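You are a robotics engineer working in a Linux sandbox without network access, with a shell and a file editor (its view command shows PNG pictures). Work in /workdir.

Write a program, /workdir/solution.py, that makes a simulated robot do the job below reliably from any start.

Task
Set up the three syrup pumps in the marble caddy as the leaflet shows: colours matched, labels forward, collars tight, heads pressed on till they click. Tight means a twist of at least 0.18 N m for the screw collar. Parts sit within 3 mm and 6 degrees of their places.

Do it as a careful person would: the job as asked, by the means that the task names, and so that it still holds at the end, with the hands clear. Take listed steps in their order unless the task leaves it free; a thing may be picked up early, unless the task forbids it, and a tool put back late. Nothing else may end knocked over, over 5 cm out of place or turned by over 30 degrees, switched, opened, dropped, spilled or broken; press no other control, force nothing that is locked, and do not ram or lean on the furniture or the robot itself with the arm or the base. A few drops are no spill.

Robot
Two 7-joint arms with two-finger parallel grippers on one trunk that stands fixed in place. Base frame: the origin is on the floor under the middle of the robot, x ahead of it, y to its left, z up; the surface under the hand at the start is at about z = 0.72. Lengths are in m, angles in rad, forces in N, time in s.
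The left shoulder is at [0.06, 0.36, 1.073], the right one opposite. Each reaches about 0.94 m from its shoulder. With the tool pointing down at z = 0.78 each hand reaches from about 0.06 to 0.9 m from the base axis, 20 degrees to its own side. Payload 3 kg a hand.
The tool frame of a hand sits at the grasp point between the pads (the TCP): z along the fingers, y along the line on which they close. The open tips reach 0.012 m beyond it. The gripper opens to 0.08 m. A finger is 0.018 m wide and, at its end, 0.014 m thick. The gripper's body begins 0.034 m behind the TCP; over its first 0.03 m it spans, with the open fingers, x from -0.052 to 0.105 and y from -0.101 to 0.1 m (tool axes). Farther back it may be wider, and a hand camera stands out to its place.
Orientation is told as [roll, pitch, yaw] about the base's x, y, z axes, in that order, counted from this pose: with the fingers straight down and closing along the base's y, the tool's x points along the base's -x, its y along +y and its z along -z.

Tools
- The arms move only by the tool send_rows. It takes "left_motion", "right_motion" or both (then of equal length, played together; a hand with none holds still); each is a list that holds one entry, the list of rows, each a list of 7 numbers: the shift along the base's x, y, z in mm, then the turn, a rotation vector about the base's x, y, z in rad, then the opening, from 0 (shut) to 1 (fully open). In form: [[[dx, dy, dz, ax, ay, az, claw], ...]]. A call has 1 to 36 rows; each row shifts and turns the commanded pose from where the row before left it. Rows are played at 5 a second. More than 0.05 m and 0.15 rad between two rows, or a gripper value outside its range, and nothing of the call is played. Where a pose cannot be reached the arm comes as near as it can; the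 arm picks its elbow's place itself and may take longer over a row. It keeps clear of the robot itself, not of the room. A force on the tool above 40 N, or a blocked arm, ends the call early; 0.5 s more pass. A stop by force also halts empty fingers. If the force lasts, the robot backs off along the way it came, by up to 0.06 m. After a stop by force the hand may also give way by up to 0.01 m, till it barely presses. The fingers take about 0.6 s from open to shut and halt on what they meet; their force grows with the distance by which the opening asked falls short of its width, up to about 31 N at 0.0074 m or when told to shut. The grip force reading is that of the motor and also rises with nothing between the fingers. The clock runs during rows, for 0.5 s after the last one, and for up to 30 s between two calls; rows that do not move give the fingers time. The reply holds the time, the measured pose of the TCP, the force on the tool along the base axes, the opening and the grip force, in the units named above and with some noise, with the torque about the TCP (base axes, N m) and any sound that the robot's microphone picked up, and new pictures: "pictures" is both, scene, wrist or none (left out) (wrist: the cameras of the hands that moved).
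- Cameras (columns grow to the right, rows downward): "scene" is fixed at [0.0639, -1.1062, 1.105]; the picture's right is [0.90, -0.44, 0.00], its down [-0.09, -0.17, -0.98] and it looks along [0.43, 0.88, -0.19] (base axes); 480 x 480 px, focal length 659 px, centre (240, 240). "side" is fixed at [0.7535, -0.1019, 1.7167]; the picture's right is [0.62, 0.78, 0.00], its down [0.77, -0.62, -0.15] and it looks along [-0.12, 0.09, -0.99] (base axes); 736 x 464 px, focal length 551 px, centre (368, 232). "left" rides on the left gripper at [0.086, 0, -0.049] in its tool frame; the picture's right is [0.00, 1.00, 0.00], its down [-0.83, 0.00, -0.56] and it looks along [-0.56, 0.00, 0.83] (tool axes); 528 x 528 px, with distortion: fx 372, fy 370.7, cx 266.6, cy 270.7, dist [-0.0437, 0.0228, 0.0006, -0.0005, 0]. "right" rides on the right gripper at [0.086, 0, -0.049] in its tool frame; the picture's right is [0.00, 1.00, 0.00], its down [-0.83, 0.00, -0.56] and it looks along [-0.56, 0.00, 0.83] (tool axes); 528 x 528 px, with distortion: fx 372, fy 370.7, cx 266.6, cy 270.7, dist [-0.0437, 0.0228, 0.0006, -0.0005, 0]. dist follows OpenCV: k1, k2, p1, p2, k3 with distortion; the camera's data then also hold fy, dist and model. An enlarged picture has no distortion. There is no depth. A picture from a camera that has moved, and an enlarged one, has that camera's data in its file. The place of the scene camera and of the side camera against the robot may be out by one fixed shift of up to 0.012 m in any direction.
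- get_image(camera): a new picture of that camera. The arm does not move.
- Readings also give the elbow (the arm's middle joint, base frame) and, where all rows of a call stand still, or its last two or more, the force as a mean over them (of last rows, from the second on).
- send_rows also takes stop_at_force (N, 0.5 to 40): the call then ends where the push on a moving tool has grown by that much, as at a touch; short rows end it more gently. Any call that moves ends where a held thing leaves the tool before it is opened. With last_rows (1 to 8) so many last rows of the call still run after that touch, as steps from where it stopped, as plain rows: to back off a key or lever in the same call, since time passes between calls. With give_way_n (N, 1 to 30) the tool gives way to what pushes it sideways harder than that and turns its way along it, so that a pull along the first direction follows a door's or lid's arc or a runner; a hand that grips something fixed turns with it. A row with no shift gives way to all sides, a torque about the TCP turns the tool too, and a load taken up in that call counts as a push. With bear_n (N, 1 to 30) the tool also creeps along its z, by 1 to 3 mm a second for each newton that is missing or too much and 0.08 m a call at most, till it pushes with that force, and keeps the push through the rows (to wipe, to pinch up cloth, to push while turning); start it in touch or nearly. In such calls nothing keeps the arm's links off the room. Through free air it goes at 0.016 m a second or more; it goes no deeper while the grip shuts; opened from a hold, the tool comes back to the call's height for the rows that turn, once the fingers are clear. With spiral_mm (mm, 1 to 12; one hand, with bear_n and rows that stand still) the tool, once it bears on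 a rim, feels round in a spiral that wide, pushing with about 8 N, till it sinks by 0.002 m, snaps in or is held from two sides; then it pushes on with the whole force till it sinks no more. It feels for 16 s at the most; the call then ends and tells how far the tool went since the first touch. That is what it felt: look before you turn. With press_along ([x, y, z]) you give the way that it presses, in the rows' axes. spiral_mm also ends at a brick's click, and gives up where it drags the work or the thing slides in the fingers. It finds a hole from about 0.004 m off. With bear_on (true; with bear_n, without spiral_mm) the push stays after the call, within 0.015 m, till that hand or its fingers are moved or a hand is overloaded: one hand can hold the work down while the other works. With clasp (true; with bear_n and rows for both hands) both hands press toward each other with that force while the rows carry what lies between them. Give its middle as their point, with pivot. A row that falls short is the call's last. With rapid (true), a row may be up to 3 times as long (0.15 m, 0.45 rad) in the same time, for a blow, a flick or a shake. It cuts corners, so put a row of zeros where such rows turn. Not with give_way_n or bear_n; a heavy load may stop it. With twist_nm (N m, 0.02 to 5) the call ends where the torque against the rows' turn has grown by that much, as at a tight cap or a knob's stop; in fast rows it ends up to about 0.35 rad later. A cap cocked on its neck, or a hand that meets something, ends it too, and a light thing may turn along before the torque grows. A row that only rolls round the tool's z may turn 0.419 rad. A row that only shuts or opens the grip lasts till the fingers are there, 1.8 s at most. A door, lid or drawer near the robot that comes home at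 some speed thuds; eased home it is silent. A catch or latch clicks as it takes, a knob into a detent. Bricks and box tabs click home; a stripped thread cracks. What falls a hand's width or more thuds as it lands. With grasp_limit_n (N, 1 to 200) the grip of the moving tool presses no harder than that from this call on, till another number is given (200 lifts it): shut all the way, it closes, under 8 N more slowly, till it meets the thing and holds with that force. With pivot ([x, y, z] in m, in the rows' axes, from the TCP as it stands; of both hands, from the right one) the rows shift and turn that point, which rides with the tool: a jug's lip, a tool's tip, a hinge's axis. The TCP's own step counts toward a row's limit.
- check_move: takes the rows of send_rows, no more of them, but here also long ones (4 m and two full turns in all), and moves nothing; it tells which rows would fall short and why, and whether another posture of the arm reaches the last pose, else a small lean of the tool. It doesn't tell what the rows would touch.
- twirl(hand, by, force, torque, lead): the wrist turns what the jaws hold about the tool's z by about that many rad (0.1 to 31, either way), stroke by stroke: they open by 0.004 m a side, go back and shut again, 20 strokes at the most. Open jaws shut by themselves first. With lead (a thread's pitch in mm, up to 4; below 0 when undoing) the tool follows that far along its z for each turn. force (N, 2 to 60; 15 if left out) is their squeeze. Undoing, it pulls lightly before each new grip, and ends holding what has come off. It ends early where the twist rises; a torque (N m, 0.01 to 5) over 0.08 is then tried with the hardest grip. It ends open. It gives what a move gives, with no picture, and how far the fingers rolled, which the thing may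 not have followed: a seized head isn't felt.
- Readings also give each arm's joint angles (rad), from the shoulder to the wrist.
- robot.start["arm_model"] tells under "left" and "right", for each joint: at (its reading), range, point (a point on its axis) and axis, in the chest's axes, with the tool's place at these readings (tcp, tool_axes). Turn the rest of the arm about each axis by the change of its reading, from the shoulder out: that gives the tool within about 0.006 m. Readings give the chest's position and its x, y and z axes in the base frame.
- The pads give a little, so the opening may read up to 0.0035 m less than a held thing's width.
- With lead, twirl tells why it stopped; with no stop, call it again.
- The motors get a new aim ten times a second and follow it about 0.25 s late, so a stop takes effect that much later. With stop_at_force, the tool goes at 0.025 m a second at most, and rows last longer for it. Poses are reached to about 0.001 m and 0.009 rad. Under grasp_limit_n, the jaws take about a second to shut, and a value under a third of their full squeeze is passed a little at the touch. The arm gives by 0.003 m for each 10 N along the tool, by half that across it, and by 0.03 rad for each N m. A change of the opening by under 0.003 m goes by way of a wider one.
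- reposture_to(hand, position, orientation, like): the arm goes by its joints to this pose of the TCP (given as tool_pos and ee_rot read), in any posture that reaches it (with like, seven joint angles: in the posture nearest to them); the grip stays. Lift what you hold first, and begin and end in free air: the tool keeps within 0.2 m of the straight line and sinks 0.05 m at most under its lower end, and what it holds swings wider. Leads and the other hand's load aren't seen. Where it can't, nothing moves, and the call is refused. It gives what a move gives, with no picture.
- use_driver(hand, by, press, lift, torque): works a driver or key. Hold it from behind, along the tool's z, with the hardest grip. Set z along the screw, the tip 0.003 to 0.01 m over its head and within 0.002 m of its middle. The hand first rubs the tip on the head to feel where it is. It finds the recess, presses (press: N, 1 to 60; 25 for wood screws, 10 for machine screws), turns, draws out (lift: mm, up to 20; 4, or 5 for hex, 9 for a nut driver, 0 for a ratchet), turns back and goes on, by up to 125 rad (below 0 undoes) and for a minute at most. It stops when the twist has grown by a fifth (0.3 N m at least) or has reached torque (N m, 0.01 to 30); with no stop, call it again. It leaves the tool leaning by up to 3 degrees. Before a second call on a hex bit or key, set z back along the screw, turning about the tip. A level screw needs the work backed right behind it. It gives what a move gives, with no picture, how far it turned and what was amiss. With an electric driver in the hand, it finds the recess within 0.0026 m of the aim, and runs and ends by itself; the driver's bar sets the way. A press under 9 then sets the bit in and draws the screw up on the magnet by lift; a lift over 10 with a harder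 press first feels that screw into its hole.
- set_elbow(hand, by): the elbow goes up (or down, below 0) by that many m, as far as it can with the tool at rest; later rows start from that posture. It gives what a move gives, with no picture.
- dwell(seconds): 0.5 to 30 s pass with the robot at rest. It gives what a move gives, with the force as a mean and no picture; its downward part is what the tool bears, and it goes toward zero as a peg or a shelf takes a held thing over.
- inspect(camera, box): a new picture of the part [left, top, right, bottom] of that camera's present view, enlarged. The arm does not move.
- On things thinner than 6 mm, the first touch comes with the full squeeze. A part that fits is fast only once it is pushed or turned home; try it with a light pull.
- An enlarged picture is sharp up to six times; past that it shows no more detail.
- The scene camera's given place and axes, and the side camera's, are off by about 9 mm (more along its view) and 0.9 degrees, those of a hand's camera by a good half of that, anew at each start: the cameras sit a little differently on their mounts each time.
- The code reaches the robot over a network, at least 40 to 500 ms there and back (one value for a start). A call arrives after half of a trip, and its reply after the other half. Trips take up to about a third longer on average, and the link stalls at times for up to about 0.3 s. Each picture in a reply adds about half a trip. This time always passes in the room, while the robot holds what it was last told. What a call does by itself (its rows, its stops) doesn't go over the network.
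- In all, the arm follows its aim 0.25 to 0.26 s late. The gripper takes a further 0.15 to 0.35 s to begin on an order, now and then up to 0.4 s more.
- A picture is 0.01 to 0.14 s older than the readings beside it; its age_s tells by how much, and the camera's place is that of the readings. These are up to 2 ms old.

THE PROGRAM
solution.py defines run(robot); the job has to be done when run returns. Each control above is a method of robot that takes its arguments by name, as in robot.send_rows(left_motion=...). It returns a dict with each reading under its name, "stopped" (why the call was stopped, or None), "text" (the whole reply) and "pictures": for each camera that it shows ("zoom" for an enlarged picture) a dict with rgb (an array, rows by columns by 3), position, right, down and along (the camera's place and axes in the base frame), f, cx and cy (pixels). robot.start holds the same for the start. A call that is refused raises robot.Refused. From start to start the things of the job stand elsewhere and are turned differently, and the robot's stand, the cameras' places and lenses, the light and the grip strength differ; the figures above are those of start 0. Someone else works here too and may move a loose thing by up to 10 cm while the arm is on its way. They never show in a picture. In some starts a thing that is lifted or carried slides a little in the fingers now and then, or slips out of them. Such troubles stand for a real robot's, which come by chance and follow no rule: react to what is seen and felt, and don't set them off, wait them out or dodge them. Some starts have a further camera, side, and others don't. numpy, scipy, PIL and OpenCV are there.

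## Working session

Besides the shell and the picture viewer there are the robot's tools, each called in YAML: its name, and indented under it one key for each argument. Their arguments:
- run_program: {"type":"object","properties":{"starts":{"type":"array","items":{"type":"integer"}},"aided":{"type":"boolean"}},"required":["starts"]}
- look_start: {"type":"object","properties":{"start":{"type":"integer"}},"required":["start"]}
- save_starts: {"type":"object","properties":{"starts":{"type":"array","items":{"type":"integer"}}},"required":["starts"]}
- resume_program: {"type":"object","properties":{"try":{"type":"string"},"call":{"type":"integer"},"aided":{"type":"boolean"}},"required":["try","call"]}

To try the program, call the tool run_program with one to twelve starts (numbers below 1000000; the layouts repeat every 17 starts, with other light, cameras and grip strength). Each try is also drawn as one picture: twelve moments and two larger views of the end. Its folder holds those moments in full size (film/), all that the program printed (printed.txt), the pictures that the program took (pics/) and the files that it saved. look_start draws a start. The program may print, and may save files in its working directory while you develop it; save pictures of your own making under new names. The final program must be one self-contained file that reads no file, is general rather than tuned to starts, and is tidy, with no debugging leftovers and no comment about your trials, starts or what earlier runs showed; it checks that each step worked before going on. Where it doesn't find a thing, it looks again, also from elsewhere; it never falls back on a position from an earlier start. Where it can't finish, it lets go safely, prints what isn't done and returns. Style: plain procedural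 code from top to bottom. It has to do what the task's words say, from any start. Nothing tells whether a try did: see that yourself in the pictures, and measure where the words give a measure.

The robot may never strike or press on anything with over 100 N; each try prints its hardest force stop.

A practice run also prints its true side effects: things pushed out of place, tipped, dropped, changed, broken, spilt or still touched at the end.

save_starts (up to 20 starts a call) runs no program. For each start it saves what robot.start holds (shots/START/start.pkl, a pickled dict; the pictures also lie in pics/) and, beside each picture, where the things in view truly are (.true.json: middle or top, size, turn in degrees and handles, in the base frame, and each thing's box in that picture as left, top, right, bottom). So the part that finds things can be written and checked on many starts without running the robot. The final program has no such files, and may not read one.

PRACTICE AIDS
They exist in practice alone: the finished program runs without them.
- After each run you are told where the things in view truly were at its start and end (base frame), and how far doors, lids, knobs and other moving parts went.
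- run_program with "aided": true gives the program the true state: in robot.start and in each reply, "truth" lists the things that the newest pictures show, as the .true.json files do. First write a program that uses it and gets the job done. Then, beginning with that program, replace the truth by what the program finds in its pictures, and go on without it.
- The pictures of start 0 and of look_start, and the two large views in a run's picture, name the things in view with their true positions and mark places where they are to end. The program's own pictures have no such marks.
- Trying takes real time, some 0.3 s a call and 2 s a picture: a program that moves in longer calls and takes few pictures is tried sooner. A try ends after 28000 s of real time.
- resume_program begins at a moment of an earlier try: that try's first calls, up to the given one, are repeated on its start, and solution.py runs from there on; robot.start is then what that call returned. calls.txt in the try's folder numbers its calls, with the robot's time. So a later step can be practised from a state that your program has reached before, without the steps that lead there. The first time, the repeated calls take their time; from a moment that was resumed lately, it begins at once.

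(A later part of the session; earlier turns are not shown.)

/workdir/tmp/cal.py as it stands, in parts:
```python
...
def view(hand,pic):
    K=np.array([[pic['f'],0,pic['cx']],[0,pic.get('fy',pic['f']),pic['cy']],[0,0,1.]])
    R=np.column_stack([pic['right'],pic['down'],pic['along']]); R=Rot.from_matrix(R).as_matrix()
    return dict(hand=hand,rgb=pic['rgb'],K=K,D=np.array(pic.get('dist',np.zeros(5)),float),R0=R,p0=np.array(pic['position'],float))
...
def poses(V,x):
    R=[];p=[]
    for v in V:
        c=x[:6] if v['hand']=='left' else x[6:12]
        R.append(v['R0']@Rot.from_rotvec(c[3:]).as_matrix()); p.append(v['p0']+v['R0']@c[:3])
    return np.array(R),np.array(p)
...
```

```bash
cd /workdir; cat > tmp/rep.py <<'E'
from cal import *
import glob
np.set_printoptions(precision=2,suppress=True,linewidth=200,sign=' ')
d=sorted(glob.glob('runs/*_start0'))[-1]
L=pickle.load(open(d+'/log.pkl','rb'))
V=[view('right',r['pictures']['right']) for t,r in L]
x=np.array([0]*6+[1.45,1.97,10.57,2.16,-6.48,-9.24])/1000
R,p=poses(V,x)
g=[cv2.cvtColor(v['rgb'],cv2.COLOR_RGB2GRAY) for v in V]
m=np.zeros_like(g[0]); m[60:300,100:480]=255
pts=cv2.goodFeaturesToTrack(g[2],300,0.01,6,mask=m)
def world(k,q):
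    n=cv2.undistortPoints(q,V[k]['K'],V[k]['D'])[:,0]; r=np.c_[n,np.ones(len(n))]@R[k].T
    return p[k]+r*((0.754-p[k][2])/r[:,2])[:,None]
W0=world(2,pts)
for k,(t,r) in enumerate(L):
    q,st,_=cv2.calcOpticalFlowPyrLK(g[2],g[k],pts,None)
    Rt=Rot.from_euler('xyz',r['right_ee_rot']).as_matrix()@np.diag([-1,1,-1.])
    print(f"{t:10s} {r['t']:5.1f}",(np.array(r['right_tool_pos'])-[.63,-.1,.93])*1000,np.array(r['right_ee_rot'])*1000,Rot.from_matrix(V[k]['R0']@V[2]['R0'].T).as_rotvec()*1000,'camoff',Rt.T@(V[k]['p0']-r['right_tool_pos'])*1000,'err',np.median(world(k,q)-W0,0)[:2]*1000, r['right_force'])
E
python3 tmp/rep.py
```

```text
arrive       5.4 [ 0.3  0.6 -0.5] [ 0. -4.  0.] [ 0.37 -3.3  -0.5 ] camoff [ 85.51   0.2  -48.34] err [ 0.06 -0.04] [-0.2, -0.7, 0.2]
wait         6.6 [ 0.2  0.9 -0.7] [ 0.  0.  0.] [ 0.    0.08  0.  ] camoff [ 85.6   0.  -48.3] err [-0.11 -0.07] [0.2, 0.1, -0.3]
wait         8.7 [ 0.2  0.9 -0.6] [ 0.  0.  0.] [ 0.  0.  0.] camoff [ 85.6   0.1 -48.3] err [ 0.  0.] [0.7, 0.5, 0.4]
arrive      11.4 [-0.7 -3.1  0.1] [ 0.  3.  2.] [-0.47  3.16  0.98] camoff [ 85.74   0.47 -48.14] err [-0.11  0.21] [0.5, 0.6, -0.6]
wait        12.7 [-1.1 -3.1 -0.1] [ 0.  0.  2.] [ 0.23 -0.    0.21] camoff [ 85.7    0.67 -48.1 ] err [-0.17  0.15] [1.1, 0.0, -0.3]
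wait        14.7 [-1.1 -3.1 -0.2] [ 0.  0.  2.] [ 0.15  0.14  0.25] camoff [ 85.7    0.67 -48.2 ] err [-0.19  0.15] [1.1, 1.2, 0.1]
arrive      18.2 [ 0.1 -0.7  0.3] [ 4. -4. -2.] [ 2.8  -2.8  -1.94] camoff [ 85.61   0.32 -48.34] err [-0.26  0.01] [-0.3, 0.6, -0.6]
wait        19.4 [ 0.  -0.6 -0.2] [ 0. -2.  2.] [ 0.79 -1.8   1.5 ] camoff [ 85.7    0.37 -48.37] err [-0.24  0.13] [-0.1, 0.1, 0.9]
wait        21.5 [ 0.  -0.6 -0.1] [ 0. -2.  2.] [ 0.79 -1.94  1.5 ] camoff [ 85.7    0.37 -48.27] err [-0.23  0.08] [-0.6, -0.6, -0.5]
arrive      25.1 [-0.6 -2.   2.5] [-2. -2. -3.] [-2.46 -1.36 -3.78] camoff [ 85.5    0.15 -48.57] err [ 0.1   0.12] [0.9, -0.3, 0.6]
wait        26.4 [-0.8 -1.8  2. ] [ 0. -2. -5.] [-0.66 -1.94 -6.74] camoff [ 85.51   0.67 -48.27] err [-0.03  0.16] [0.4, 0.2, -0.2]
wait        28.4 [-0.8 -1.8  2. ] [ 0. -2. -5.] [-0.68 -1.94 -6.7 ] camoff [ 85.51   0.67 -48.27] err [ 0.    0.13] [-0.7, 0.0, -0.1]
arrive      31.7 [ 1.4  0.8  1.4] [ 0.  4. -3.] [ 0.15  4.33 -4.73] camoff [ 85.6    0.44 -48.36] err [-0.02 -0.03] [0.2, -0.1, -0.6]
wait        33.0 [ 1.3  0.8  1.3] [ 0.  4. -3.] [ 0.04  3.83 -4.55] camoff [ 85.6    0.44 -48.36] err [-0.07  0.02] [0.4, -0.2, 0.1]
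wait        35.0 [ 1.3  0.8  1.3] [ 0.  4. -3.] [ 0.04  3.83 -4.55] camoff [ 85.6    0.44 -48.36] err [-0.05  0.04] [-0.6, 0.2, -1.3]
arrive      38.2 [ 0.3  0.3  0.4] [ 2.  4. -2.] [ 2.14  3.97 -3.03] camoff [ 85.39   0.53 -48.16] err [ 0.01  0.13] [0.2, -0.3, 0.5]
wait        39.5 [ 0.3  0.4  0.5] [ 2.  4. -3.] [ 1.66  2.61 -3.56] camoff [ 85.49   0.54 -48.06] err [ 0.16  0.07] [0.5, 0.1, 0.9]
wait        41.6 [ 0.3  0.4  0.5] [ 2.  4. -3.] [ 1.66  2.75 -3.56] camoff [ 85.49   0.54 -48.06] err [ 0.16  0.07] [0.6, -0.1, 0.6]
step .5x    42.8 [ 1.3  0.   0.6] [ 2.  4. -3.] [ 1.41  3.11 -3.7 ] camoff [ 85.69   0.34 -47.96] err [-0.03 -0.05] [0.3, 0.0, -0.7]
step .5x    44.1 [ 1.3  0.   0.6] [ 2.  4. -3.] [ 1.43  2.97 -3.79] camoff [ 85.79   0.34 -47.96] err [-0.09 -0.1 ] [-0.4, -0.7, -0.1]
step .5x    45.3 [ 1.3  0.   0.5] [ 2.  4. -3.] [ 1.43  3.02 -3.74] camoff [ 85.79   0.34 -48.06] err [-0.09 -0.1 ] [0.8, -0.1, 0.2]
step .5x    46.6 [ 1.3  0.1  0.6] [ 2.  4. -3.] [ 1.43  2.97 -3.74] camoff [ 85.79   0.24 -47.96] err [-0.09 -0.16] [0.0, 0.2, -0.1]
step .5x    47.9 [ 2.3 -0.3 -0.7] [ 2.  4. -3.] [ 1.37  2.93 -3.58] camoff [ 85.59   0.34 -48.16] err [ 0.07  0.08] [0.1, 0.4, 0.8]
step .5x    49.1 [ 2.2 -0.3 -0.6] [ 2.  4. -3.] [ 1.37  2.75 -3.53] camoff [ 85.59   0.34 -48.16] err [ 0.07  0.04] [0.3, 0.0, 0.2]
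step -.5x   50.4 [ 2.2 -0.3 -0.7] [ 2.  4. -3.] [ 1.37  2.75 -3.53] camoff [ 85.59   0.34 -48.26] err [ 0.09  0.04] [0.8, -0.2, 0.1]
step -.5x   51.6 [ 0.8 -0.9  0.3] [ 2.  2. -3.] [ 1.84  2.75 -3.45] camoff [ 85.5    0.44 -48.53] err [ 0.01  0.07] [0.1, -0.5, -0.1]
step -.5x   52.9 [ 0.8 -0.9  0.2] [ 2.  4. -3.] [ 1.64  3.11 -3.35] camoff [ 85.6    0.44 -48.36] err [ 0.01  0.04] [-0.1, -0.9, -0.4]
step -.5x   54.1 [ 0.9 -0.9  0.3] [ 2.  4. -3.] [ 1.64  2.97 -3.35] camoff [ 85.7    0.44 -48.26] err [-0.04  0.09] [0.3, 0.0, -1.0]
step -.5x   55.4 [ 0.  -0.3  0.3] [ 2.  2. -3.] [ 1.87  2.52 -3.59] camoff [ 85.9    0.14 -48.43] err [-0.27 -0.05] [1.1, 0.2, 0.2]
step -.5x   56.6 [-0.4 -1.2  0.4] [ 2.  2. -3.] [ 1.95  2.47 -4.02] camoff [ 85.7    0.14 -48.53] err [ 0.02  0.02] [-0.5, -0.6, -0.6]
step .5y    57.9 [-0.3 -0.4  0.3] [ 2.  4. -3.] [ 1.67  3.24 -3.39] camoff [ 85.49   0.24 -48.26] err [-0.05  0.03] [0.2, 0.7, 0.5]
step .5y    59.1 [-0.9  0.1  0.6] [ 2.  2. -3.] [ 1.54  2.63 -3.55] camoff [ 85.8    0.34 -48.23] err [-0.25  0.12] [-0.5, -0.7, 0.2]
step .5y    60.4 [-0.7  0.9  0.3] [ 2.  4. -3.] [ 1.41  2.88 -3.5 ] camoff [ 85.39   0.34 -48.06] err [ 0.05  0.05] [-0.7, 0.1, -0.3]
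step .5y    61.6 [-0.3  1.7  0.5] [ 2.  4. -3.] [ 1.66  2.97 -3.56] camoff [ 85.49   0.44 -48.06] err [-0.06  0.11] [0.5, -0.6, 0.2]
step .5y    62.9 [-0.3  1.7  0.6] [ 2.  4. -3.] [ 1.78  2.75 -3.57] camoff [ 85.49   0.34 -47.96] err [-0.08  0.07] [-0.7, 0.0, 0.5]
step .5y    64.1 [-0.3  1.7  0.5] [ 2.  4. -3.] [ 1.78  2.77 -3.57] camoff [ 85.49   0.34 -48.06] err [-0.06  0.06] [0.2, 0.6, 0.4]
step -.5y   65.3 [-0.3  1.7  0.5] [ 2.  4. -3.] [ 1.78  2.75 -3.57] camoff [ 85.49   0.34 -48.06] err [-0.12  0.1 ] [-0.3, 0.3, 0.4]
step -.5y   66.6 [-0.9  1.4  0.3] [ 2.  4. -3.] [ 2.03  2.75 -3.58] camoff [ 85.59   0.34 -48.16] err [-0.14  0.03] [0.2, 0.5, -0.8]
step -.5y   67.9 [-1.   1.3  0.2] [ 2.  4. -3.] [ 1.91  2.77 -3.52] camoff [ 85.5    0.44 -48.26] err [ 0.08  0.21] [-1.0, 0.1, 0.1]
step -.5y   69.2 [-1.   1.3  0.2] [ 2.  4. -3.] [ 1.88  2.8  -3.47] camoff [ 85.5    0.44 -48.26] err [ 0.07  0.21] [1.2, 0.7, -0.5]
step -.5y   70.4 [-1.4  0.2  1.4] [ 2.  2. -3.] [ 1.81  2.83 -3.79] camoff [ 85.5    0.44 -48.33] err [-0.19 -0.09] [-0.3, 0.6, 0.0]
step -.5y   71.7 [-0.5 -0.1  1.1] [ 2.  4. -3.] [ 1.53  2.88 -3.72] camoff [ 85.59   0.44 -48.06] err [-0.1   0.11] [-0.9, 0.1, -0.6]
```

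```bash
cd /workdir; cat > tmp/geo.py <<'E'
from cal import *
def project(v,X):
    c=(X-v['p'])@v['R']; x=c[...,0]/c[...,2]; y=c[...,1]/c[...,2]; k1,k2,p1,p2,k3=v['D']; r=x*x+y*y
    d=1+k1*r+k2*r*r
    return np.stack([v['K'][0,0]*(x*d+2*p1*x*y+p2*(r+2*x*x))+v['K'][0,2],v['K'][1,1]*(y*d+p1*(r+2*y*y)+2*p2*x*y)+v['K'][1,2]],-1)
def plane(v,o,a,b,ra,rb,res,grid=None):
    A,B=np.meshgrid(np.arange(ra[0],ra[1],res),np.arange(rb[0],rb[1],res))
    uv=project(v,np.array(o)+A[...,None]*np.array(a)+B[...,None]*np.array(b)).astype(np.float32)
    im=cv2.remap(v['rgb'],uv[...,0],uv[...,1],cv2.INTER_CUBIC)
    if grid:
        for t in np.arange(np.ceil(ra[0]/grid),ra[1]/grid):
            x=int(round((t*grid-ra[0])/res)); cv2.line(im,(x,0),(x,8),(255,0,255)); cv2.putText(im,f'{t*grid*1000:.0f}',(x+1,20),0,0.35,(255,0,255))
            for s in np.arange(np.ceil(rb[0]/grid),rb[1]/grid):
                y=int(round((s*grid-rb[0])/res)); im[y-1:y+1,x-1:x+1]=(255,0,255)
                if t==np.ceil(ra[0]/grid): cv2.putText(im,f'{s*grid*1000:.0f}',(1,y+4),0,0.35,(255,0,255))
    return im
def save(f,im): cv2.imwrite(f,np.ascontiguousarray(im[...,::-1]))
X0=np.array([-1.79,-1.11,1.77,2.25,-1.84,-5.47,1.45,1.97,10.57,2.16,-6.48,-9.24])/1000
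def cv_(hand,pic,x=X0):
    v=view(hand,pic); R,p=poses([v],x); v['R']=R[0]; v['p']=p[0]; return v
E
cat > tmp/g1.py <<'E'
from geo import *
L=pickle.load(open('runs/005_start0/log.pkl','rb'))
v=cv_('right',L[2][1]['pictures']['right'])
L=pickle.load(open('runs/004_start0/log.pkl','rb'))
w=cv_(*L[3])
save('tmp/a.png',np.vstack([plane(q,[.655,-.055,.754],[0,-1,0],[-1,0,0],(-.14,.14),(-.052,.052),.0002,.01) for q in (v,w)]))
E
python3 tmp/g1.py
```

```text
(no output)
```

View /workdir/tmp/a.png

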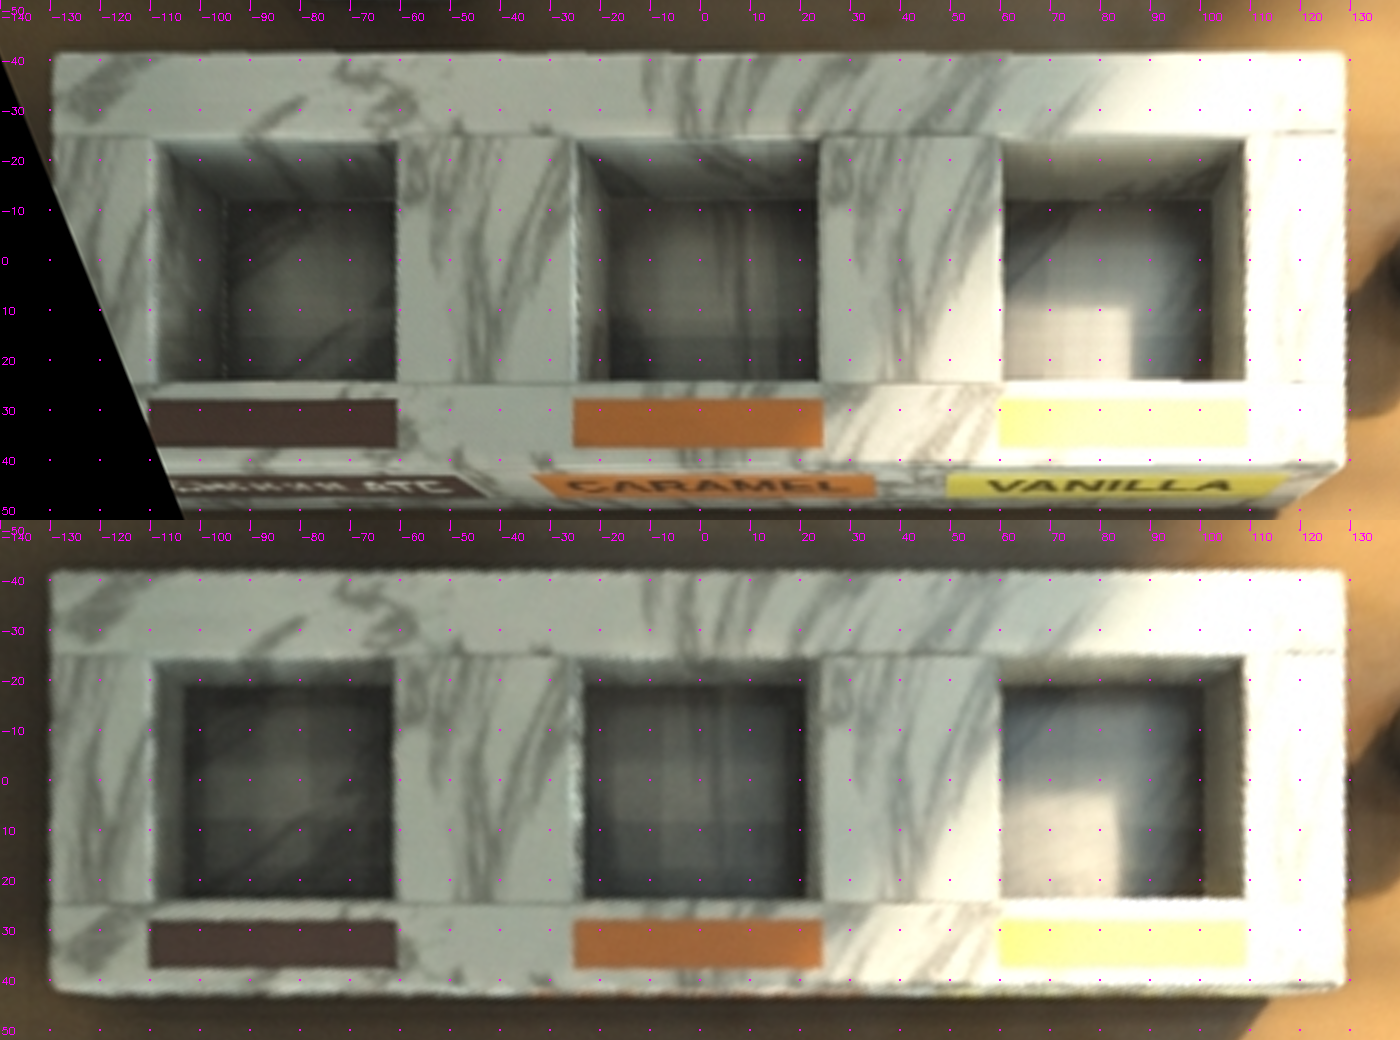

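```bash
cd /workdir; cat > tmp/base.py <<'E'
import numpy as np, cv2, pickle
from scipy.spatial.transform import Rotation as Rot
S={'claw':{'left':1.0,'right':1.0},'log':[]}
F=open('out.txt','w')
def say(*a): print(*a,file=F); F.flush()
def init(robot): S['robot']=robot; S['r']=robot.start
def pose(h): return np.array(S['r'][h+'_tool_pos'],float), Rot.from_euler('xyz',S['r'][h+'_ee_rot']).as_matrix()
def note(tag,h,r):
    S['r']=r
    extra=[l for l in r['text'].split('\n') if not l.startswith(('t:','left','right','chest'))]
    if tag: say(tag,r['t'],r[h+'_tool_pos'],r[h+'_ee_rot'],'F',r[h+'_force'],'T',r[h+'_ft_torque'],'w',r[h+'_gripper_width'],r[h+'_grasp_force'],'stop:',r['stopped'],extra)
    return r
def rows(h,rs,tag='',**kw):
    return note(tag,h,S['robot'].send_rows(**{h+'_motion':[[[float(v) for v in r] for r in rs]]},**kw))
def go(h,p=None,rpy=None,claw=None,step=0.04,tag='',still=1,**kw):
    p0,Ra=pose(h); p=p0 if p is None else np.array(p,float)
    rv=np.zeros(3) if rpy is None else Rot.from_matrix(Rot.from_euler('xyz',rpy).as_matrix()@Ra.T).as_rotvec()
    if claw is not None: S['claw'][h]=claw
    c=S['claw'][h]
    n=int(max(1,np.ceil(np.linalg.norm(p-p0)/step),np.ceil(np.linalg.norm(rv)/0.13)))
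    return rows(h,[list((p-p0)/n*1000)+list(rv/n)+[c]]*n+[[0]*6+[c]]*still,tag,**kw)
def settle(h,p,rpy,tag='',**kw):
    go(h,p,rpy,**kw)
    for k in range(4):
        if np.linalg.norm((pose(h)[0]-p)[:2])<0.0005: break
        go(h,p,rpy)
    note(tag+f' settle{k}',h,S['r'])
def grip(h,c,tag='',**kw):
    S['claw'][h]=c; return rows(h,[[0]*6+[c]]*3,tag,**kw)
def dz(h,d,step=0.04,tag='',**kw):
    n=int(np.ceil(abs(d)/step)); return rows(h,[[0,0,d/n*1000,0,0,0,S['claw'][h]]]*n,tag,**kw)
def shot(h,tag,box=None):
    r=S['robot'].get_image(camera=h) if box is None else S['robot'].inspect(camera=h,box=[int(b) for b in box])
    S['log'].append((tag,h,list(r['pictures'].values())[0],pose(h) if h in('left','right') else None))
    pickle.dump(S['log'],open('log.pkl','wb'))
def side(tag,p,size=100):
    c=S['scene']; d=np.array(p)-c['position']; u=c['cx']+c['f']*(d@c['right'])/(d@c['along']); v=c['cy']+c['f']*(d@c['down'])/(d@c['along'])
    shot('scene',tag,[u-size/2,v-size/2,u+size/2,v+size/2])
E
cat tmp/base.py > solution.py; cat >> solution.py <<'E'
def run(robot):
    init(robot); S['scene']=robot.start['pictures']['scene']; h='right'
    go('left',[0.36,0.46,1.06],[0,0,0])
    B=[0.503,0.114]; P=[0.6547,-0.1397]; a=np.radians(60-(-90)-90)
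    go(h,B+[0.98],[0,0,a]); settle(h,B+[0.88],[0,0,a],claw=0.6); shot(h,'bottle hover')
    settle(h,B+[0.838],[0,0,a],'bottle'); shot(h,'bottle pre'); grip(h,0,'grip'); dz(h,0.05,tag='lift'); shot(h,'bottle held'); side('bottle held',B+[0.86],120)
    go(h,P+[0.89],[0,0,a-np.radians(150)],tag='carry'); a=a-np.radians(150)
    settle(h,P+[0.877],[0,0,a],'over'); shot(h,'bottle over'); side('over',P+[0.80],120)
    dz(h,-0.04,0.004,'insert',stop_at_force=6); side('in',P+[0.80],120); shot(h,'bottle in')
    grip(h,0.6,'open'); dz(h,0.06); shot(h,'bottle placed')
    B=[0.775,-0.147]; a=0.3
    go(h,[0.7,-0.15,0.95],[0,0,a]); shot(h,'bottle placed2')
    B=[0.54,-0.068]; a=0
    go(h,B+[0.95],[0,0,a]); settle(h,B+[0.79],[0,0,a],claw=0.7); shot(h,'ring hover'); shot(h,'ring hover z',[164,200,364,400])
    settle(h,B+[0.745],[0,0,a],'ring'); dz(h,-0.02,0.002,'touch table',stop_at_force=3); settle(h,B+[0.7335],[0,0,a],'ring'); shot(h,'ring pre'); grip(h,0,'grip',grasp_limit_n=20); dz(h,0.16,tag='lift'); shot(h,'ring held')
    go(h,P+[0.90],[0,0,a]); settle(h,P+[0.874],[0,0,a],'over'); shot(h,'ring over'); side('ring over',P+[0.85],80)
    dz(h,-0.04,0.003,'insert',stop_at_force=4); side('ring in',P+[0.85],80); shot(h,'ring in')
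    grip(h,0.7,'open'); dz(h,0.07); shot(h,'ring placed');side('ring placed',P+[0.85],80)
    B=[0.58,0.203]; a=0.0
    go(h,P+[0.97],[0,0,a]);go(h,B+[0.97],[0,0,a]); settle(h,B+[0.91],[0,0,a],claw=0.5); shot(h,'pump hover'); shot(h,'pump hover z',[164,200,364,400])
    settle(h,B+[0.857],[0,0,a],'pump'); shot(h,'pump pre'); grip(h,0,'grip'); dz(h,0.145,0.02,tag='lift'); shot(h,'pump held')
    go(h,P+[1.0],[0,0,a]); settle(h,P+[0.992],[0,0,a],'over'); shot(h,'pump over'); side('pump over',P+[0.92],130)
    dz(h,-0.09,0.004,'insert',stop_at_force=4); side('pump mid',P+[0.87],80); shot(h,'pump mid')
    dz(h,-0.05,0.003,'insert',stop_at_force=4); side('pump in',P+[0.87],80); shot(h,'pump in')
    grip(h,0.5,'open'); dz(h,0.06); shot(h,'pump placed');side('pump placed',P+[0.87],80)
    B=[0.561,-0.241]; a=0.0
    go(h,B+[0.95],[0,0,a]); settle(h,B+[0.79],[0,0,a],claw=0.7); shot(h,'collar hover'); shot(h,'collar hover z',[164,200,364,400])
    settle(h,B+[0.736],[0,0,a],'collar'); shot(h,'collar pre'); grip(h,0,'grip'); dz(h,0.19,tag='lift'); shot(h,'collar held')
    go(h,P+[0.93],[0,0,a]); settle(h,P+[0.912],[0,0,a],'over'); shot(h,'collar over'); side('collar over',P+[0.87],80)
    dz(h,-0.06,0.003,'insert',stop_at_force=4); side('collar in',P+[0.87],80); shot(h,'collar in')
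E
```

```text
(no output)
```

run_program:
  starts: [0]

```text
start 0: the program ran to its end; ended at 158 s after 115 calls; force stops 0; side effects: syrups caramel collar is still touched; picture: runs/006_start0/film.png
truly, at the start (base frame, m): marble syrup caddy middle [0.655, -0.055, 0.737], turned -90.0 degrees; square chocolate bottle middle [0.67, 0.138, 0.784], turned 92.0 degrees; brown neck ring middle [0.467, -0.108, 0.724], turned -105.0 degrees; syrup pump middle [0.58, 0.203, 0.801], turned -90.0 degrees; square caramel bottle middle [0.754, 0.022, 0.784], turned 0.0 degrees; orange neck ring middle [0.54, -0.068, 0.724], turned -141.0 degrees; syrup pump middle [0.645, 0.203, 0.801], turned -90.0 degrees; square vanilla bottle middle [0.503, 0.114, 0.784], turned 60.0 degrees; yellow neck ring middle [0.775, -0.147, 0.724], turned 0.0 degrees; syrup pump middle [0.71, 0.203, 0.801], turned -90.0 degrees; screw collar middle [0.697, -0.318, 0.729], turned -134.0 degrees; pump head middle [0.591, -0.331, 0.732], turned 15.0 degrees; screw collar middle [0.561, -0.241, 0.729], turned -19.0 degrees; pump head middle [0.459, -0.273, 0.732], turned 94.0 degrees; screw collar middle [0.522, 0.002, 0.729], turned -136.0 degrees; pump head middle [0.673, -0.231, 0.732], turned 18.0 degrees
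truly, at the end (base frame, m): marble syrup caddy middle [0.655, -0.055, 0.737], turned -90.0 degrees; square chocolate bottle middle [0.67, 0.138, 0.784], turned 92.0 degrees; brown neck ring middle [0.467, -0.108, 0.724], turned -105.0 degrees; syrup pump middle [0.654, -0.14, 0.819], turned -89.0 degrees; square caramel bottle middle [0.754, 0.022, 0.784], turned 0.0 degrees; orange neck ring middle [0.654, -0.14, 0.834], turned -149.0 degrees; syrup pump middle [0.645, 0.203, 0.801], turned -90.0 degrees; square vanilla bottle middle [0.654, -0.14, 0.794], turned -90.0 degrees; yellow neck ring middle [0.775, -0.147, 0.724], turned 0.0 degrees; syrup pump middle [0.71, 0.203, 0.801], turned -90.0 degrees; screw collar middle [0.697, -0.318, 0.729], turned -134.0 degrees; pump head middle [0.591, -0.331, 0.732], turned 15.0 degrees; screw collar middle [0.656, -0.14, 0.871], turned -19.0 degrees; pump head middle [0.459, -0.273, 0.732], turned 94.0 degrees; screw collar middle [0.522, 0.002, 0.729], turned -136.0 degrees; pump head middle [0.673, -0.231, 0.732], turned 18.0 degrees
```

```bash
cd /workdir; cat > tmp/show.py <<'E'
import sys,pickle,numpy as np,cv2
d,cols,size=sys.argv[1],int(sys.argv[2]),int(sys.argv[3]); keys=sys.argv[4:]
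L=pickle.load(open(d+'/log.pkl','rb')); ims=[]
for k,l in enumerate(L):
    if keys and not any(q in l[0]+':'+l[1] for q in keys): continue
    im=cv2.resize(l[2]['rgb'],(size,size),interpolation=cv2.INTER_AREA).copy(); cv2.putText(im,f'{k} {l[0]}',(3,14),0,0.5,(255,0,255)); ims.append(im)
while len(ims)%cols: ims.append(ims[0]*0)
cv2.imwrite('/workdir/tmp/a.png',np.vstack([np.hstack(ims[i:i+cols]) for i in range(0,len(ims),cols)])[...,::-1])
E
d=$(ls -d runs/*_start0 | tail -1); cat $d/out.txt | cut -c1-330; python3 tmp/show.py $d 6 330
```

```text
 settle3 12.4 [0.5032, 0.1137, 0.88] [0.002, -0.002, 1.044] F [-0.1, -0.7, -0.7] T [0.02, -0.01, -0.01] w 0.0479 0.1 stop: None []
bottle settle1 15.8 [0.5032, 0.1142, 0.8375] [0.002, -0.002, 1.044] F [1.1, 0.0, -0.3] T [0.01, -0.03, -0.01] w 0.0479 0.0 stop: None []
grip 18.2 [0.5033, 0.114, 0.8375] [0.002, -0.002, 1.044] F [-0.1, -0.6, -0.7] T [0.01, -0.03, 0.0] w 0.0246 30.6 stop: None []
lift 19.6 [0.5034, 0.1153, 0.8857] [0.002, 0.0, 1.046] F [-0.2, -0.2, -3.4] T [0.01, -0.03, 0.02] w 0.0246 30.9 stop: None []
carry 26.0 [0.6534, -0.14, 0.8923] [0.0, -0.002, -1.573] F [-0.6, 0.2, -3.9] T [0.02, 0.0, -0.05] w 0.0246 30.7 stop: None []
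over settle1 28.5 [0.6543, -0.1396, 0.8765] [0.003, 0.005, -1.566] F [-0.6, -0.5, -2.5] T [0.02, 0.0, 0.01] w 0.0246 30.8 stop: None []
insert 32.4 [0.6545, -0.1407, 0.8473] [0.002, 0.003, -1.566] F [-0.5, -0.3, -2.8] T [0.0, 0.03, -0.01] w 0.0246 31.8 stop: stopped in row 9 (right hand): the force on the tool changed by as much as was asked; the commanded pose now lies on the row's line, as far along as the tool got ["stopped in row 9 (right hand): the force on
open 35.4 [0.6545, -0.1407, 0.8473] [0.002, 0.003, -1.566] F [-0.6, 0.0, -0.6] T [0.0, 0.02, -0.03] w 0.0477 0.1 stop: None []
 settle3 51.2 [0.5393, -0.0677, 0.7894] [-0.002, 0.002, 0.007] F [-0.2, 0.0, -0.6] T [0.0, -0.03, 0.04] w 0.056 0.1 stop: None []
ring settle1 55.0 [0.5405, -0.068, 0.7452] [0.005, -0.004, -0.002] F [-0.2, 0.3, 0.3] T [0.0, -0.03, 0.0] w 0.056 0.0 stop: None []
touch table 57.6 [0.5396, -0.0672, 0.7326] [0.005, -0.002, -0.002] F [-0.2, 0.9, -0.4] T [-0.03, -0.02, 0.0] w 0.056 0.1 stop: stopped in row 8 (right hand): the force on the tool changed by as much as was asked; the commanded pose now lies on the row's line, as far along as the tool got ["stopped in row 8 (right hand): the forc
ring settle1 60.1 [0.5397, -0.068, 0.7329] [-0.002, 0.0, -0.002] F [-0.1, 0.4, 0.6] T [-0.02, 0.0, 0.01] w 0.056 0.1 stop: None []
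grip 62.9 [0.5397, -0.0679, 0.7329] [-0.002, 0.0, -0.002] F [0.2, 0.3, 0.0] T [0.0, 0.01, -0.02] w 0.0375 18.3 stop: None []
lift 64.5 [0.5387, -0.0679, 0.8921] [-0.004, 0.002, -0.002] F [0.6, 0.6, -1.5] T [-0.02, 0.05, -0.02] w 0.0371 17.5 stop: None []
over settle1 69.6 [0.6547, -0.1397, 0.8745] [0.003, -0.002, 0.0] F [0.4, -0.5, -0.7] T [-0.01, -0.01, 0.03] w 0.0371 17.2 stop: None []
insert 72.3 [0.6564, -0.1393, 0.8686] [0.003, -0.002, 0.0] F [0.2, -0.1, 0.4] T [-0.02, -0.06, -0.01] w 0.0371 17.6 stop: stopped in row 4 (right hand): the force on the tool changed by as much as was asked; the commanded pose now lies on the row's line, as far along as the tool got ["stopped in row 4 (right hand): the force on 
open 75.3 [0.6563, -0.138, 0.8689] [0.001, -0.002, 0.0] F [0.4, 0.0, 0.1] T [0.02, 0.02, 0.0] w 0.056 0.1 stop: None []
 settle2 86.0 [0.5802, 0.2027, 0.9106] [-0.005, 0.005, 0.007] F [-0.2, 0.0, 0.1] T [-0.01, 0.01, 0.02] w 0.0399 0.2 stop: None []
pump settle3 93.6 [0.5797, 0.2031, 0.8571] [-0.002, -0.005, 0.0] F [0.4, 0.0, 0.0] T [0.02, 0.0, 0.01] w 0.0399 0.0 stop: None []
grip 97.1 [0.5797, 0.203, 0.8572] [-0.002, -0.005, -0.002] F [0.0, 0.2, -0.2] T [0.04, 0.01, -0.01] w 0.0132 20.4 stop: None []
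lift 99.5 [0.5793, 0.2046, 1.0009] [-0.003, -0.005, 0.0] F [-0.6, -0.1, 1.1] T [0.0, 0.0, -0.03] w 0.0132 20.0 stop: None []
over settle1 105.6 [0.6546, -0.1398, 0.9925] [0.003, 0.0, 0.002] F [0.1, 0.0, 0.6] T [-0.01, -0.01, 0.01] w 0.0132 19.9 stop: None []
insert 112.3 [0.6524, -0.1407, 0.9021] [0.003, 0.0, 0.002] F [0.9, -0.5, 0.3] T [0.03, -0.08, -0.02] w 0.0132 20.2 stop: None []
insert 116.6 [0.6536, -0.1405, 0.8753] [-0.003, 0.004, 0.002] F [0.8, 0.4, -0.4] T [0.0, -0.01, -0.01] w 0.0132 20.7 stop: stopped in row 12 (right hand): the force on the tool changed by as much as was asked; the commanded pose now lies on the row's line, as far along as the tool got ["stopped in row 12 (right hand): the force 
open 119.8 [0.6536, -0.1404, 0.8753] [-0.003, 0.004, 0.002] F [0.3, -0.3, -0.1] T [-0.02, -0.01, 0.03] w 0.04 0.1 stop: None []
 settle3 131.4 [0.561, -0.2417, 0.7897] [0.0, 0.0, 0.004] F [0.1, 0.8, -0.4] T [0.0, 0.0, -0.01] w 0.0565 0.1 stop: None []
collar settle3 139.2 [0.5607, -0.2414, 0.7355] [0.0, -0.002, 0.004] F [0.4, 0.3, 0.0] T [0.01, 0.03, 0.01] w 0.0565 0.0 stop: None []
grip 142.2 [0.5608, -0.2414, 0.7355] [0.0, -0.002, 0.004] F [-0.4, -0.6, 0.4] T [-0.02, -0.01, 0.01] w 0.0344 18.2 stop: None []
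lift 144.1 [0.5637, -0.2396, 0.9251] [0.0, 0.0, 0.004] F [0.4, 1.3, -1.1] T [0.02, 0.06, 0.01] w 0.0344 17.9 stop: None []
over settle3 151.5 [0.6547, -0.1398, 0.9121] [-0.007, 0.0, 0.003] F [-0.6, -0.3, -0.4] T [0.03, -0.03, -0.02] w 0.0344 18.6 stop: None []
insert 156.2 [0.6555, -0.1394, 0.8769] [-0.007, 0.0, 0.003] F [0.4, -0.2, -0.2] T [0.0, 0.01, -0.03] w 0.0344 18.2 stop: stopped in row 13 (right hand): the force on the tool changed by as much as was asked; the commanded pose now lies on the row's line, as far along as the tool got ["stopped in row 13 (right hand): the force on
```

View /workdir/tmp/a.png

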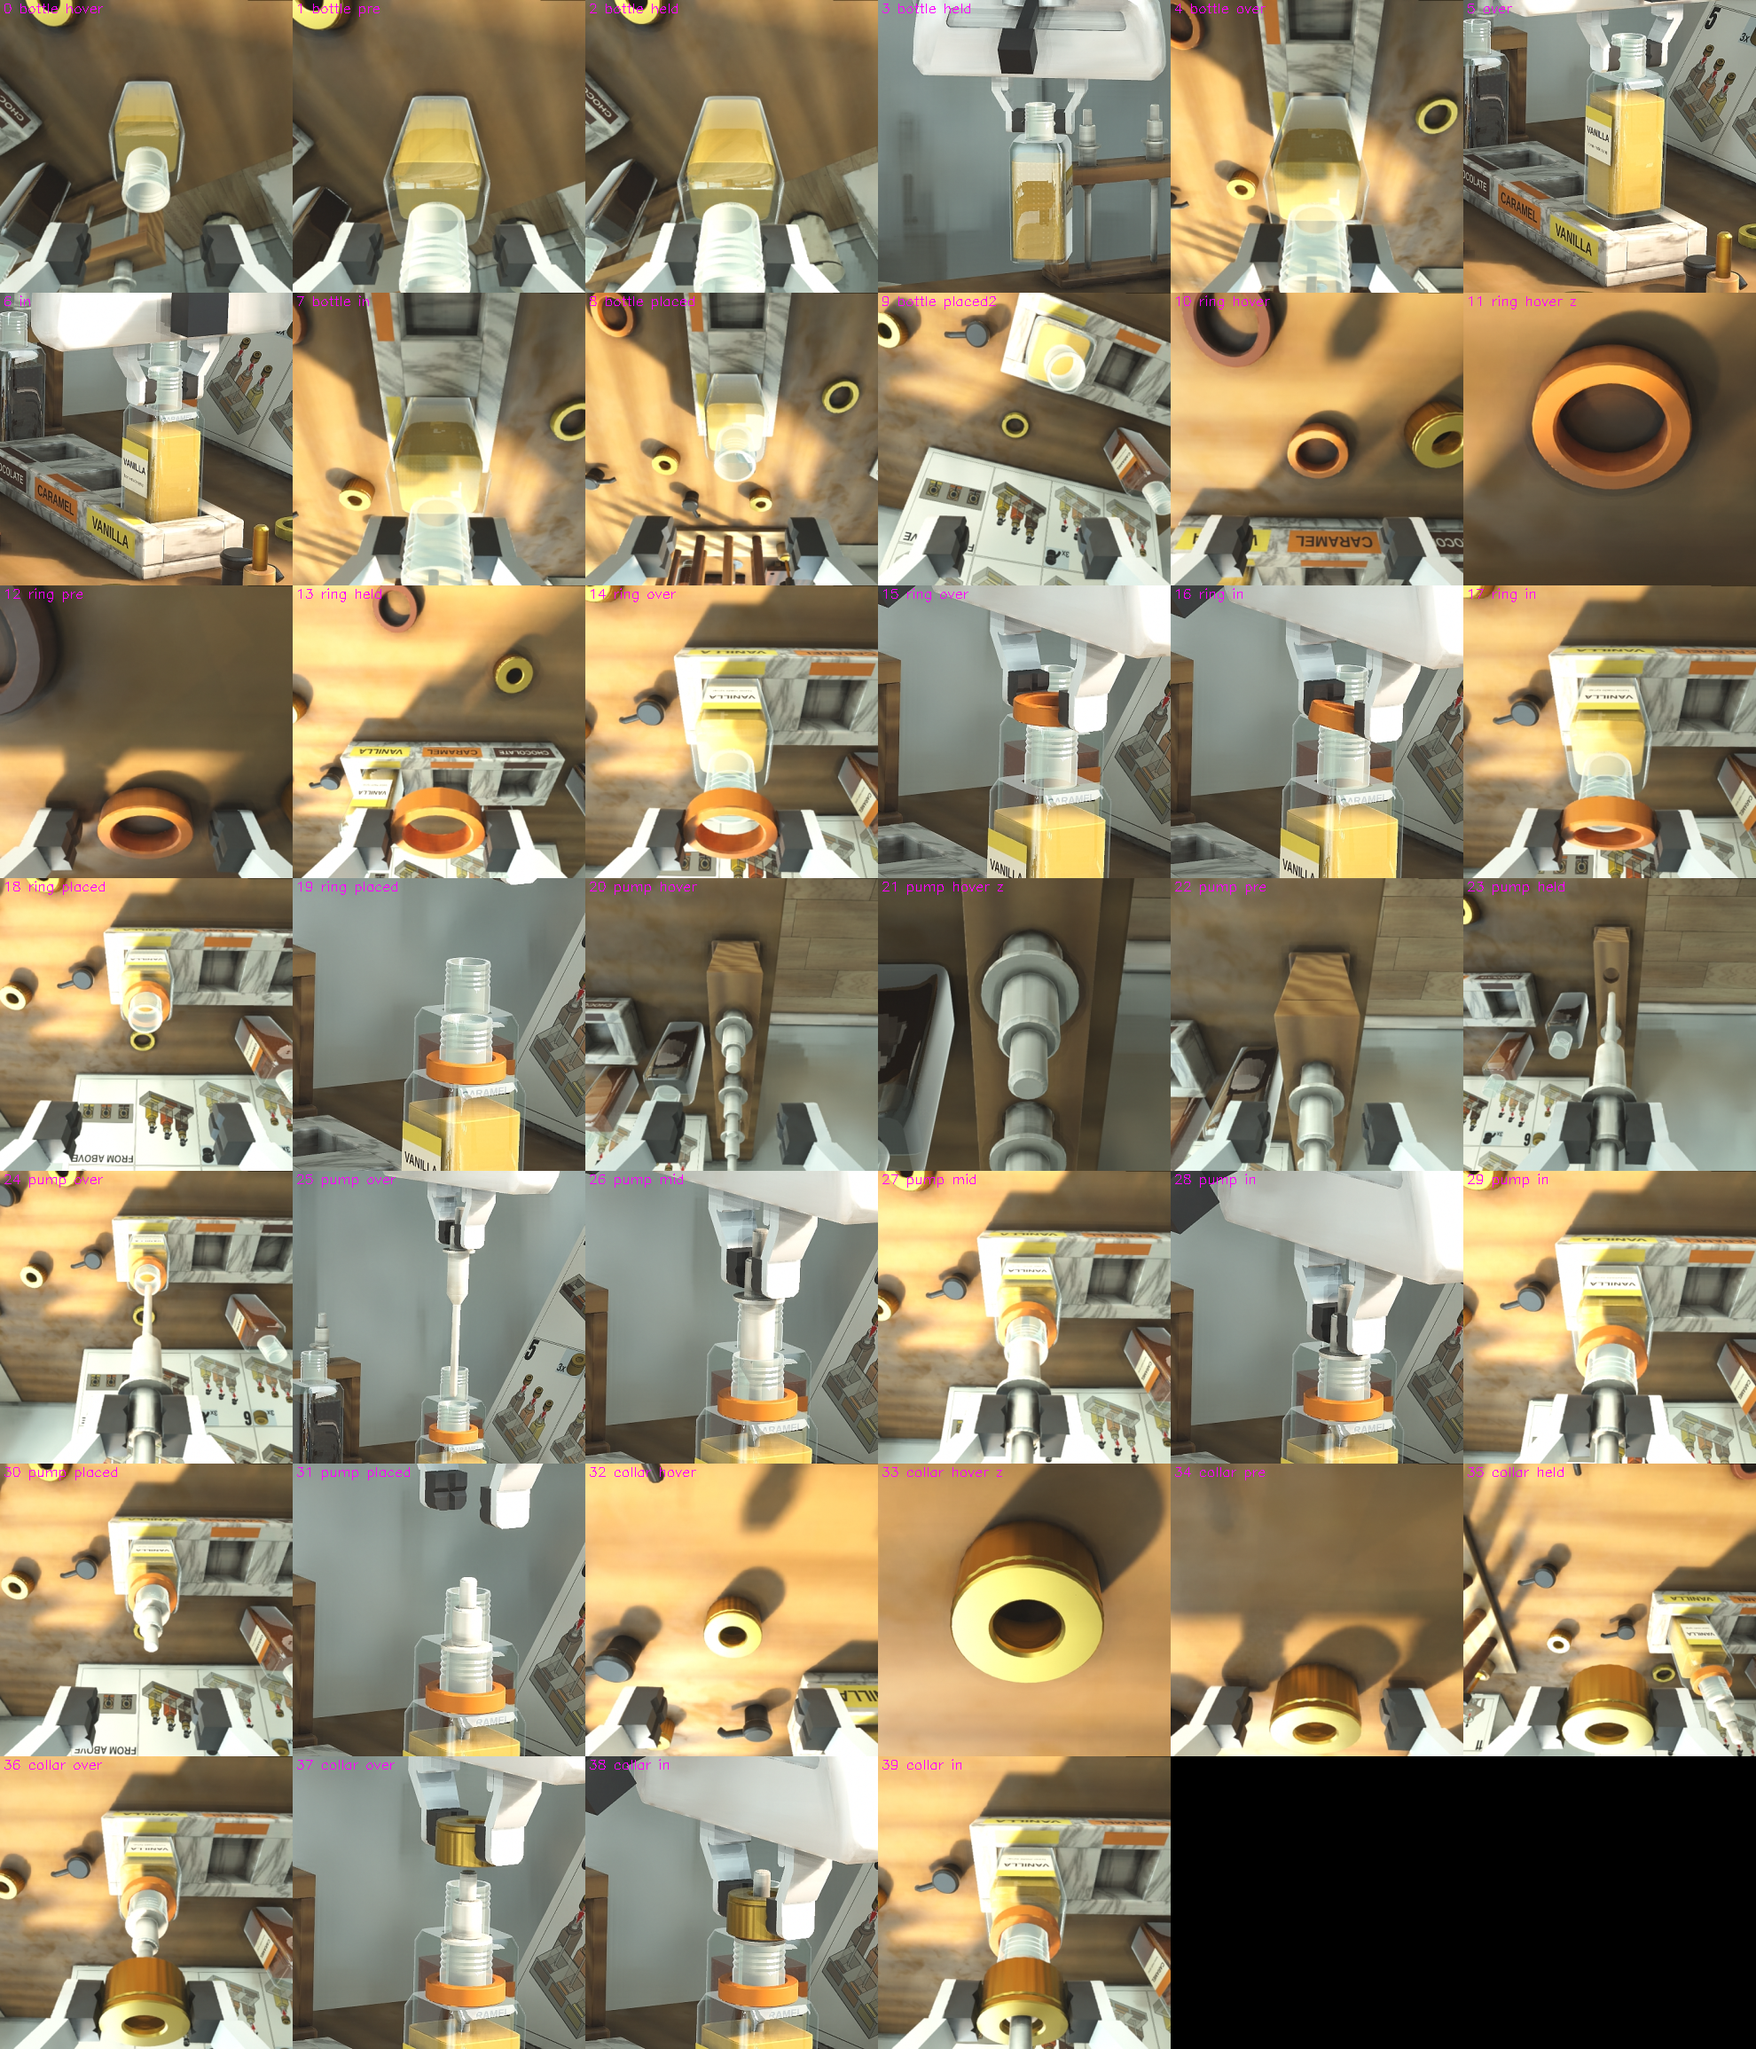

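```bash
cd /workdir; cat > tmp/g2.py <<'E'
from geo import *
L=pickle.load(open('runs/006_start0/log.pkl','rb'))
def sv(k,P,zr,off=(0,0),w=.03):
    v=cv_('left',L[k][2],X0*0); d=np.array(P)-v['p'][:2]; d/=np.linalg.norm(d); a=np.array([d[1],-d[0],0])
    return plane(v,np.array([*P,0])+a*off[0]+[0,0,off[1]],a,[0,0,-1],(-w,w),(-zr[1],-zr[0]),.00015,.005)
P=[.6545,-.14]
import sys
off=(float(sys.argv[1]),float(sys.argv[2]))
save('tmp/a.png',np.hstack([sv(31,P,(.79,.93),off),sv(25,P,(.86,1.0),off,.02),sv(37,P,(.79,.93),off),sv(6,P,(.73,.87),off,.04)]))
E
python3 tmp/g2.py 0 0
```

```text
(no output)
```

View /workdir/tmp/a.png

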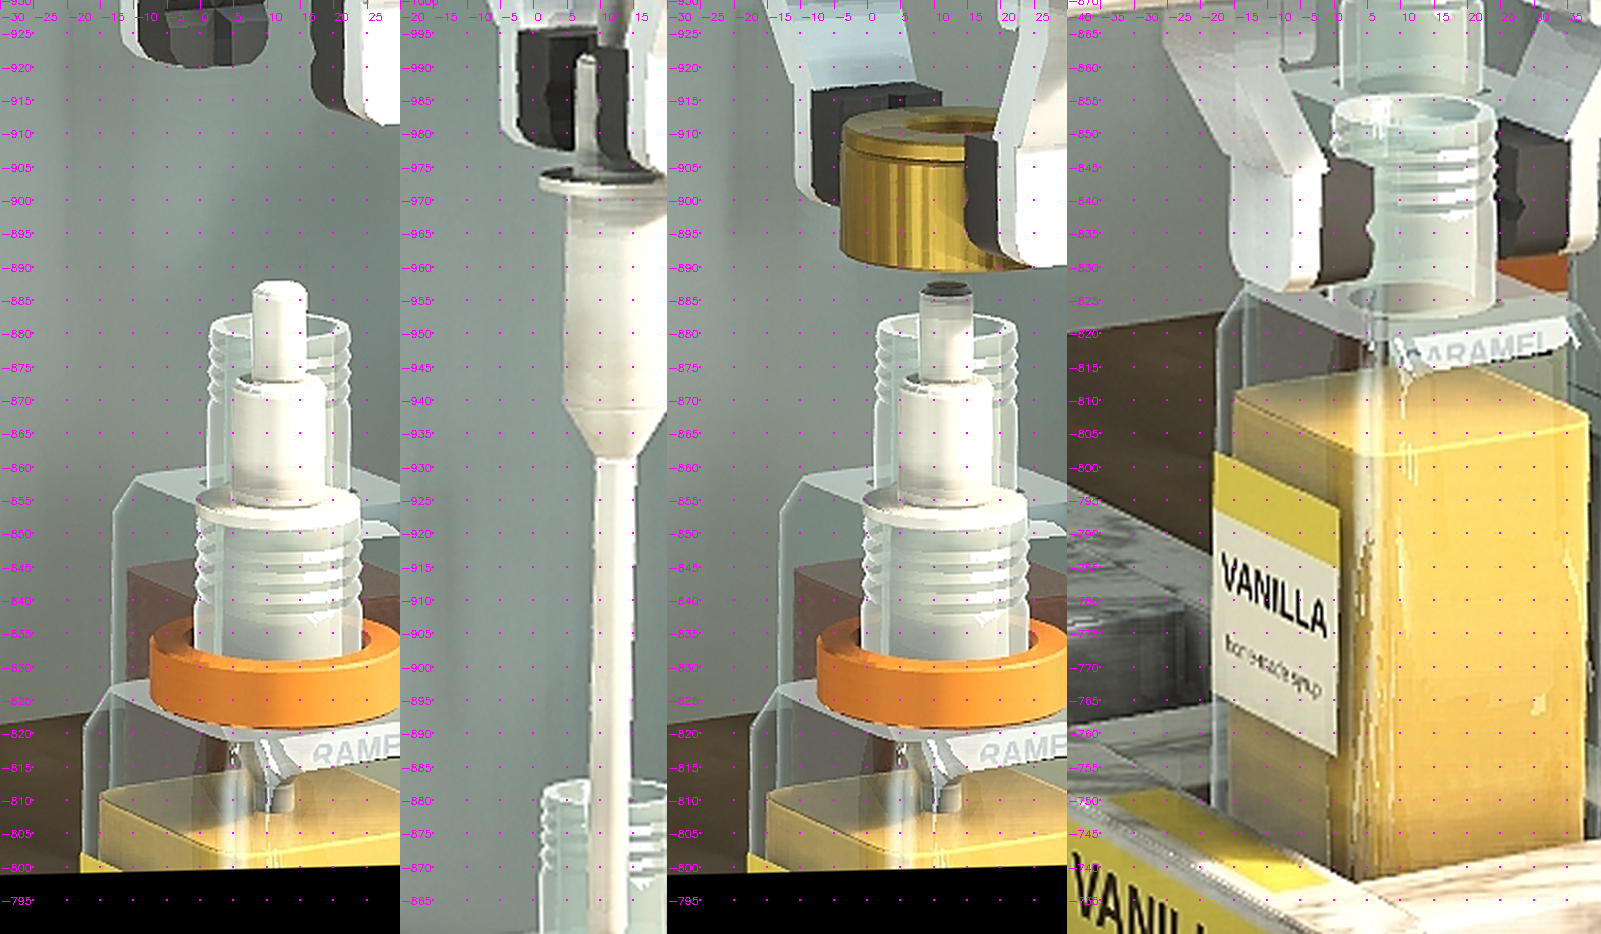

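```bash
cd /workdir; tail -5 runs/006_start0/calls.txt; python3 - <<'E'
s=open('tmp/base.py').read()
s=s.replace("r['stopped'],extra)","[e[:400] for e in extra], {k:v for k,v in r.items() if not k.startswith(('left','right','chest','text','pictures','stopped')) and k!='t'})")
open('tmp/base.py','w').write(s)
E
cat tmp/base.py > solution.py; cat >> solution.py <<'E'
def run(robot):
    init(robot); h='right'; S['claw'][h]=0
    note('start',h,robot.dwell(seconds=0.5))
    S['scene']=robot.get_image(camera='scene')['pictures']['scene']
    P=[0.6543,-0.14]
    rows(h,[[0]*7]*3,'spiral',bear_n=8,spiral_mm=3); side('spiral',P+[0.87],80); shot(h,'collar spiral')
    for k in range(3):
        r=note('twirl',h,robot.twirl(hand=h,by=9,force=15,torque=0.25,lead=3)); side('twirl',P+[0.87],80); shot(h,'collar twirl')
        if 'tight' in r['text'] or 'twist' in r['text']: break
    grip(h,0.7,'open'); dz(h,0.07); shot(h,'collar placed');side('collar placed',P+[0.87],80)
    B=[0.591,-0.331]; a=np.radians(15+90-180)
    go(h,B+[0.95],[0,0,a]); settle(h,B+[0.80],[0,0,a],claw=0.6); shot(h,'head hover'); shot(h,'head hover z',[164,200,364,400])
    go(h,B+[0.80],[0,0,a+1.57]); shot(h,'head hover'); shot(h,'head hover z',[164,200,364,400])
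E
```

```text
111 151.9 s get_image
112 152.5 s inspect
113 156.2 s send_rows
114 156.6 s inspect
115 157.2 s get_image
```

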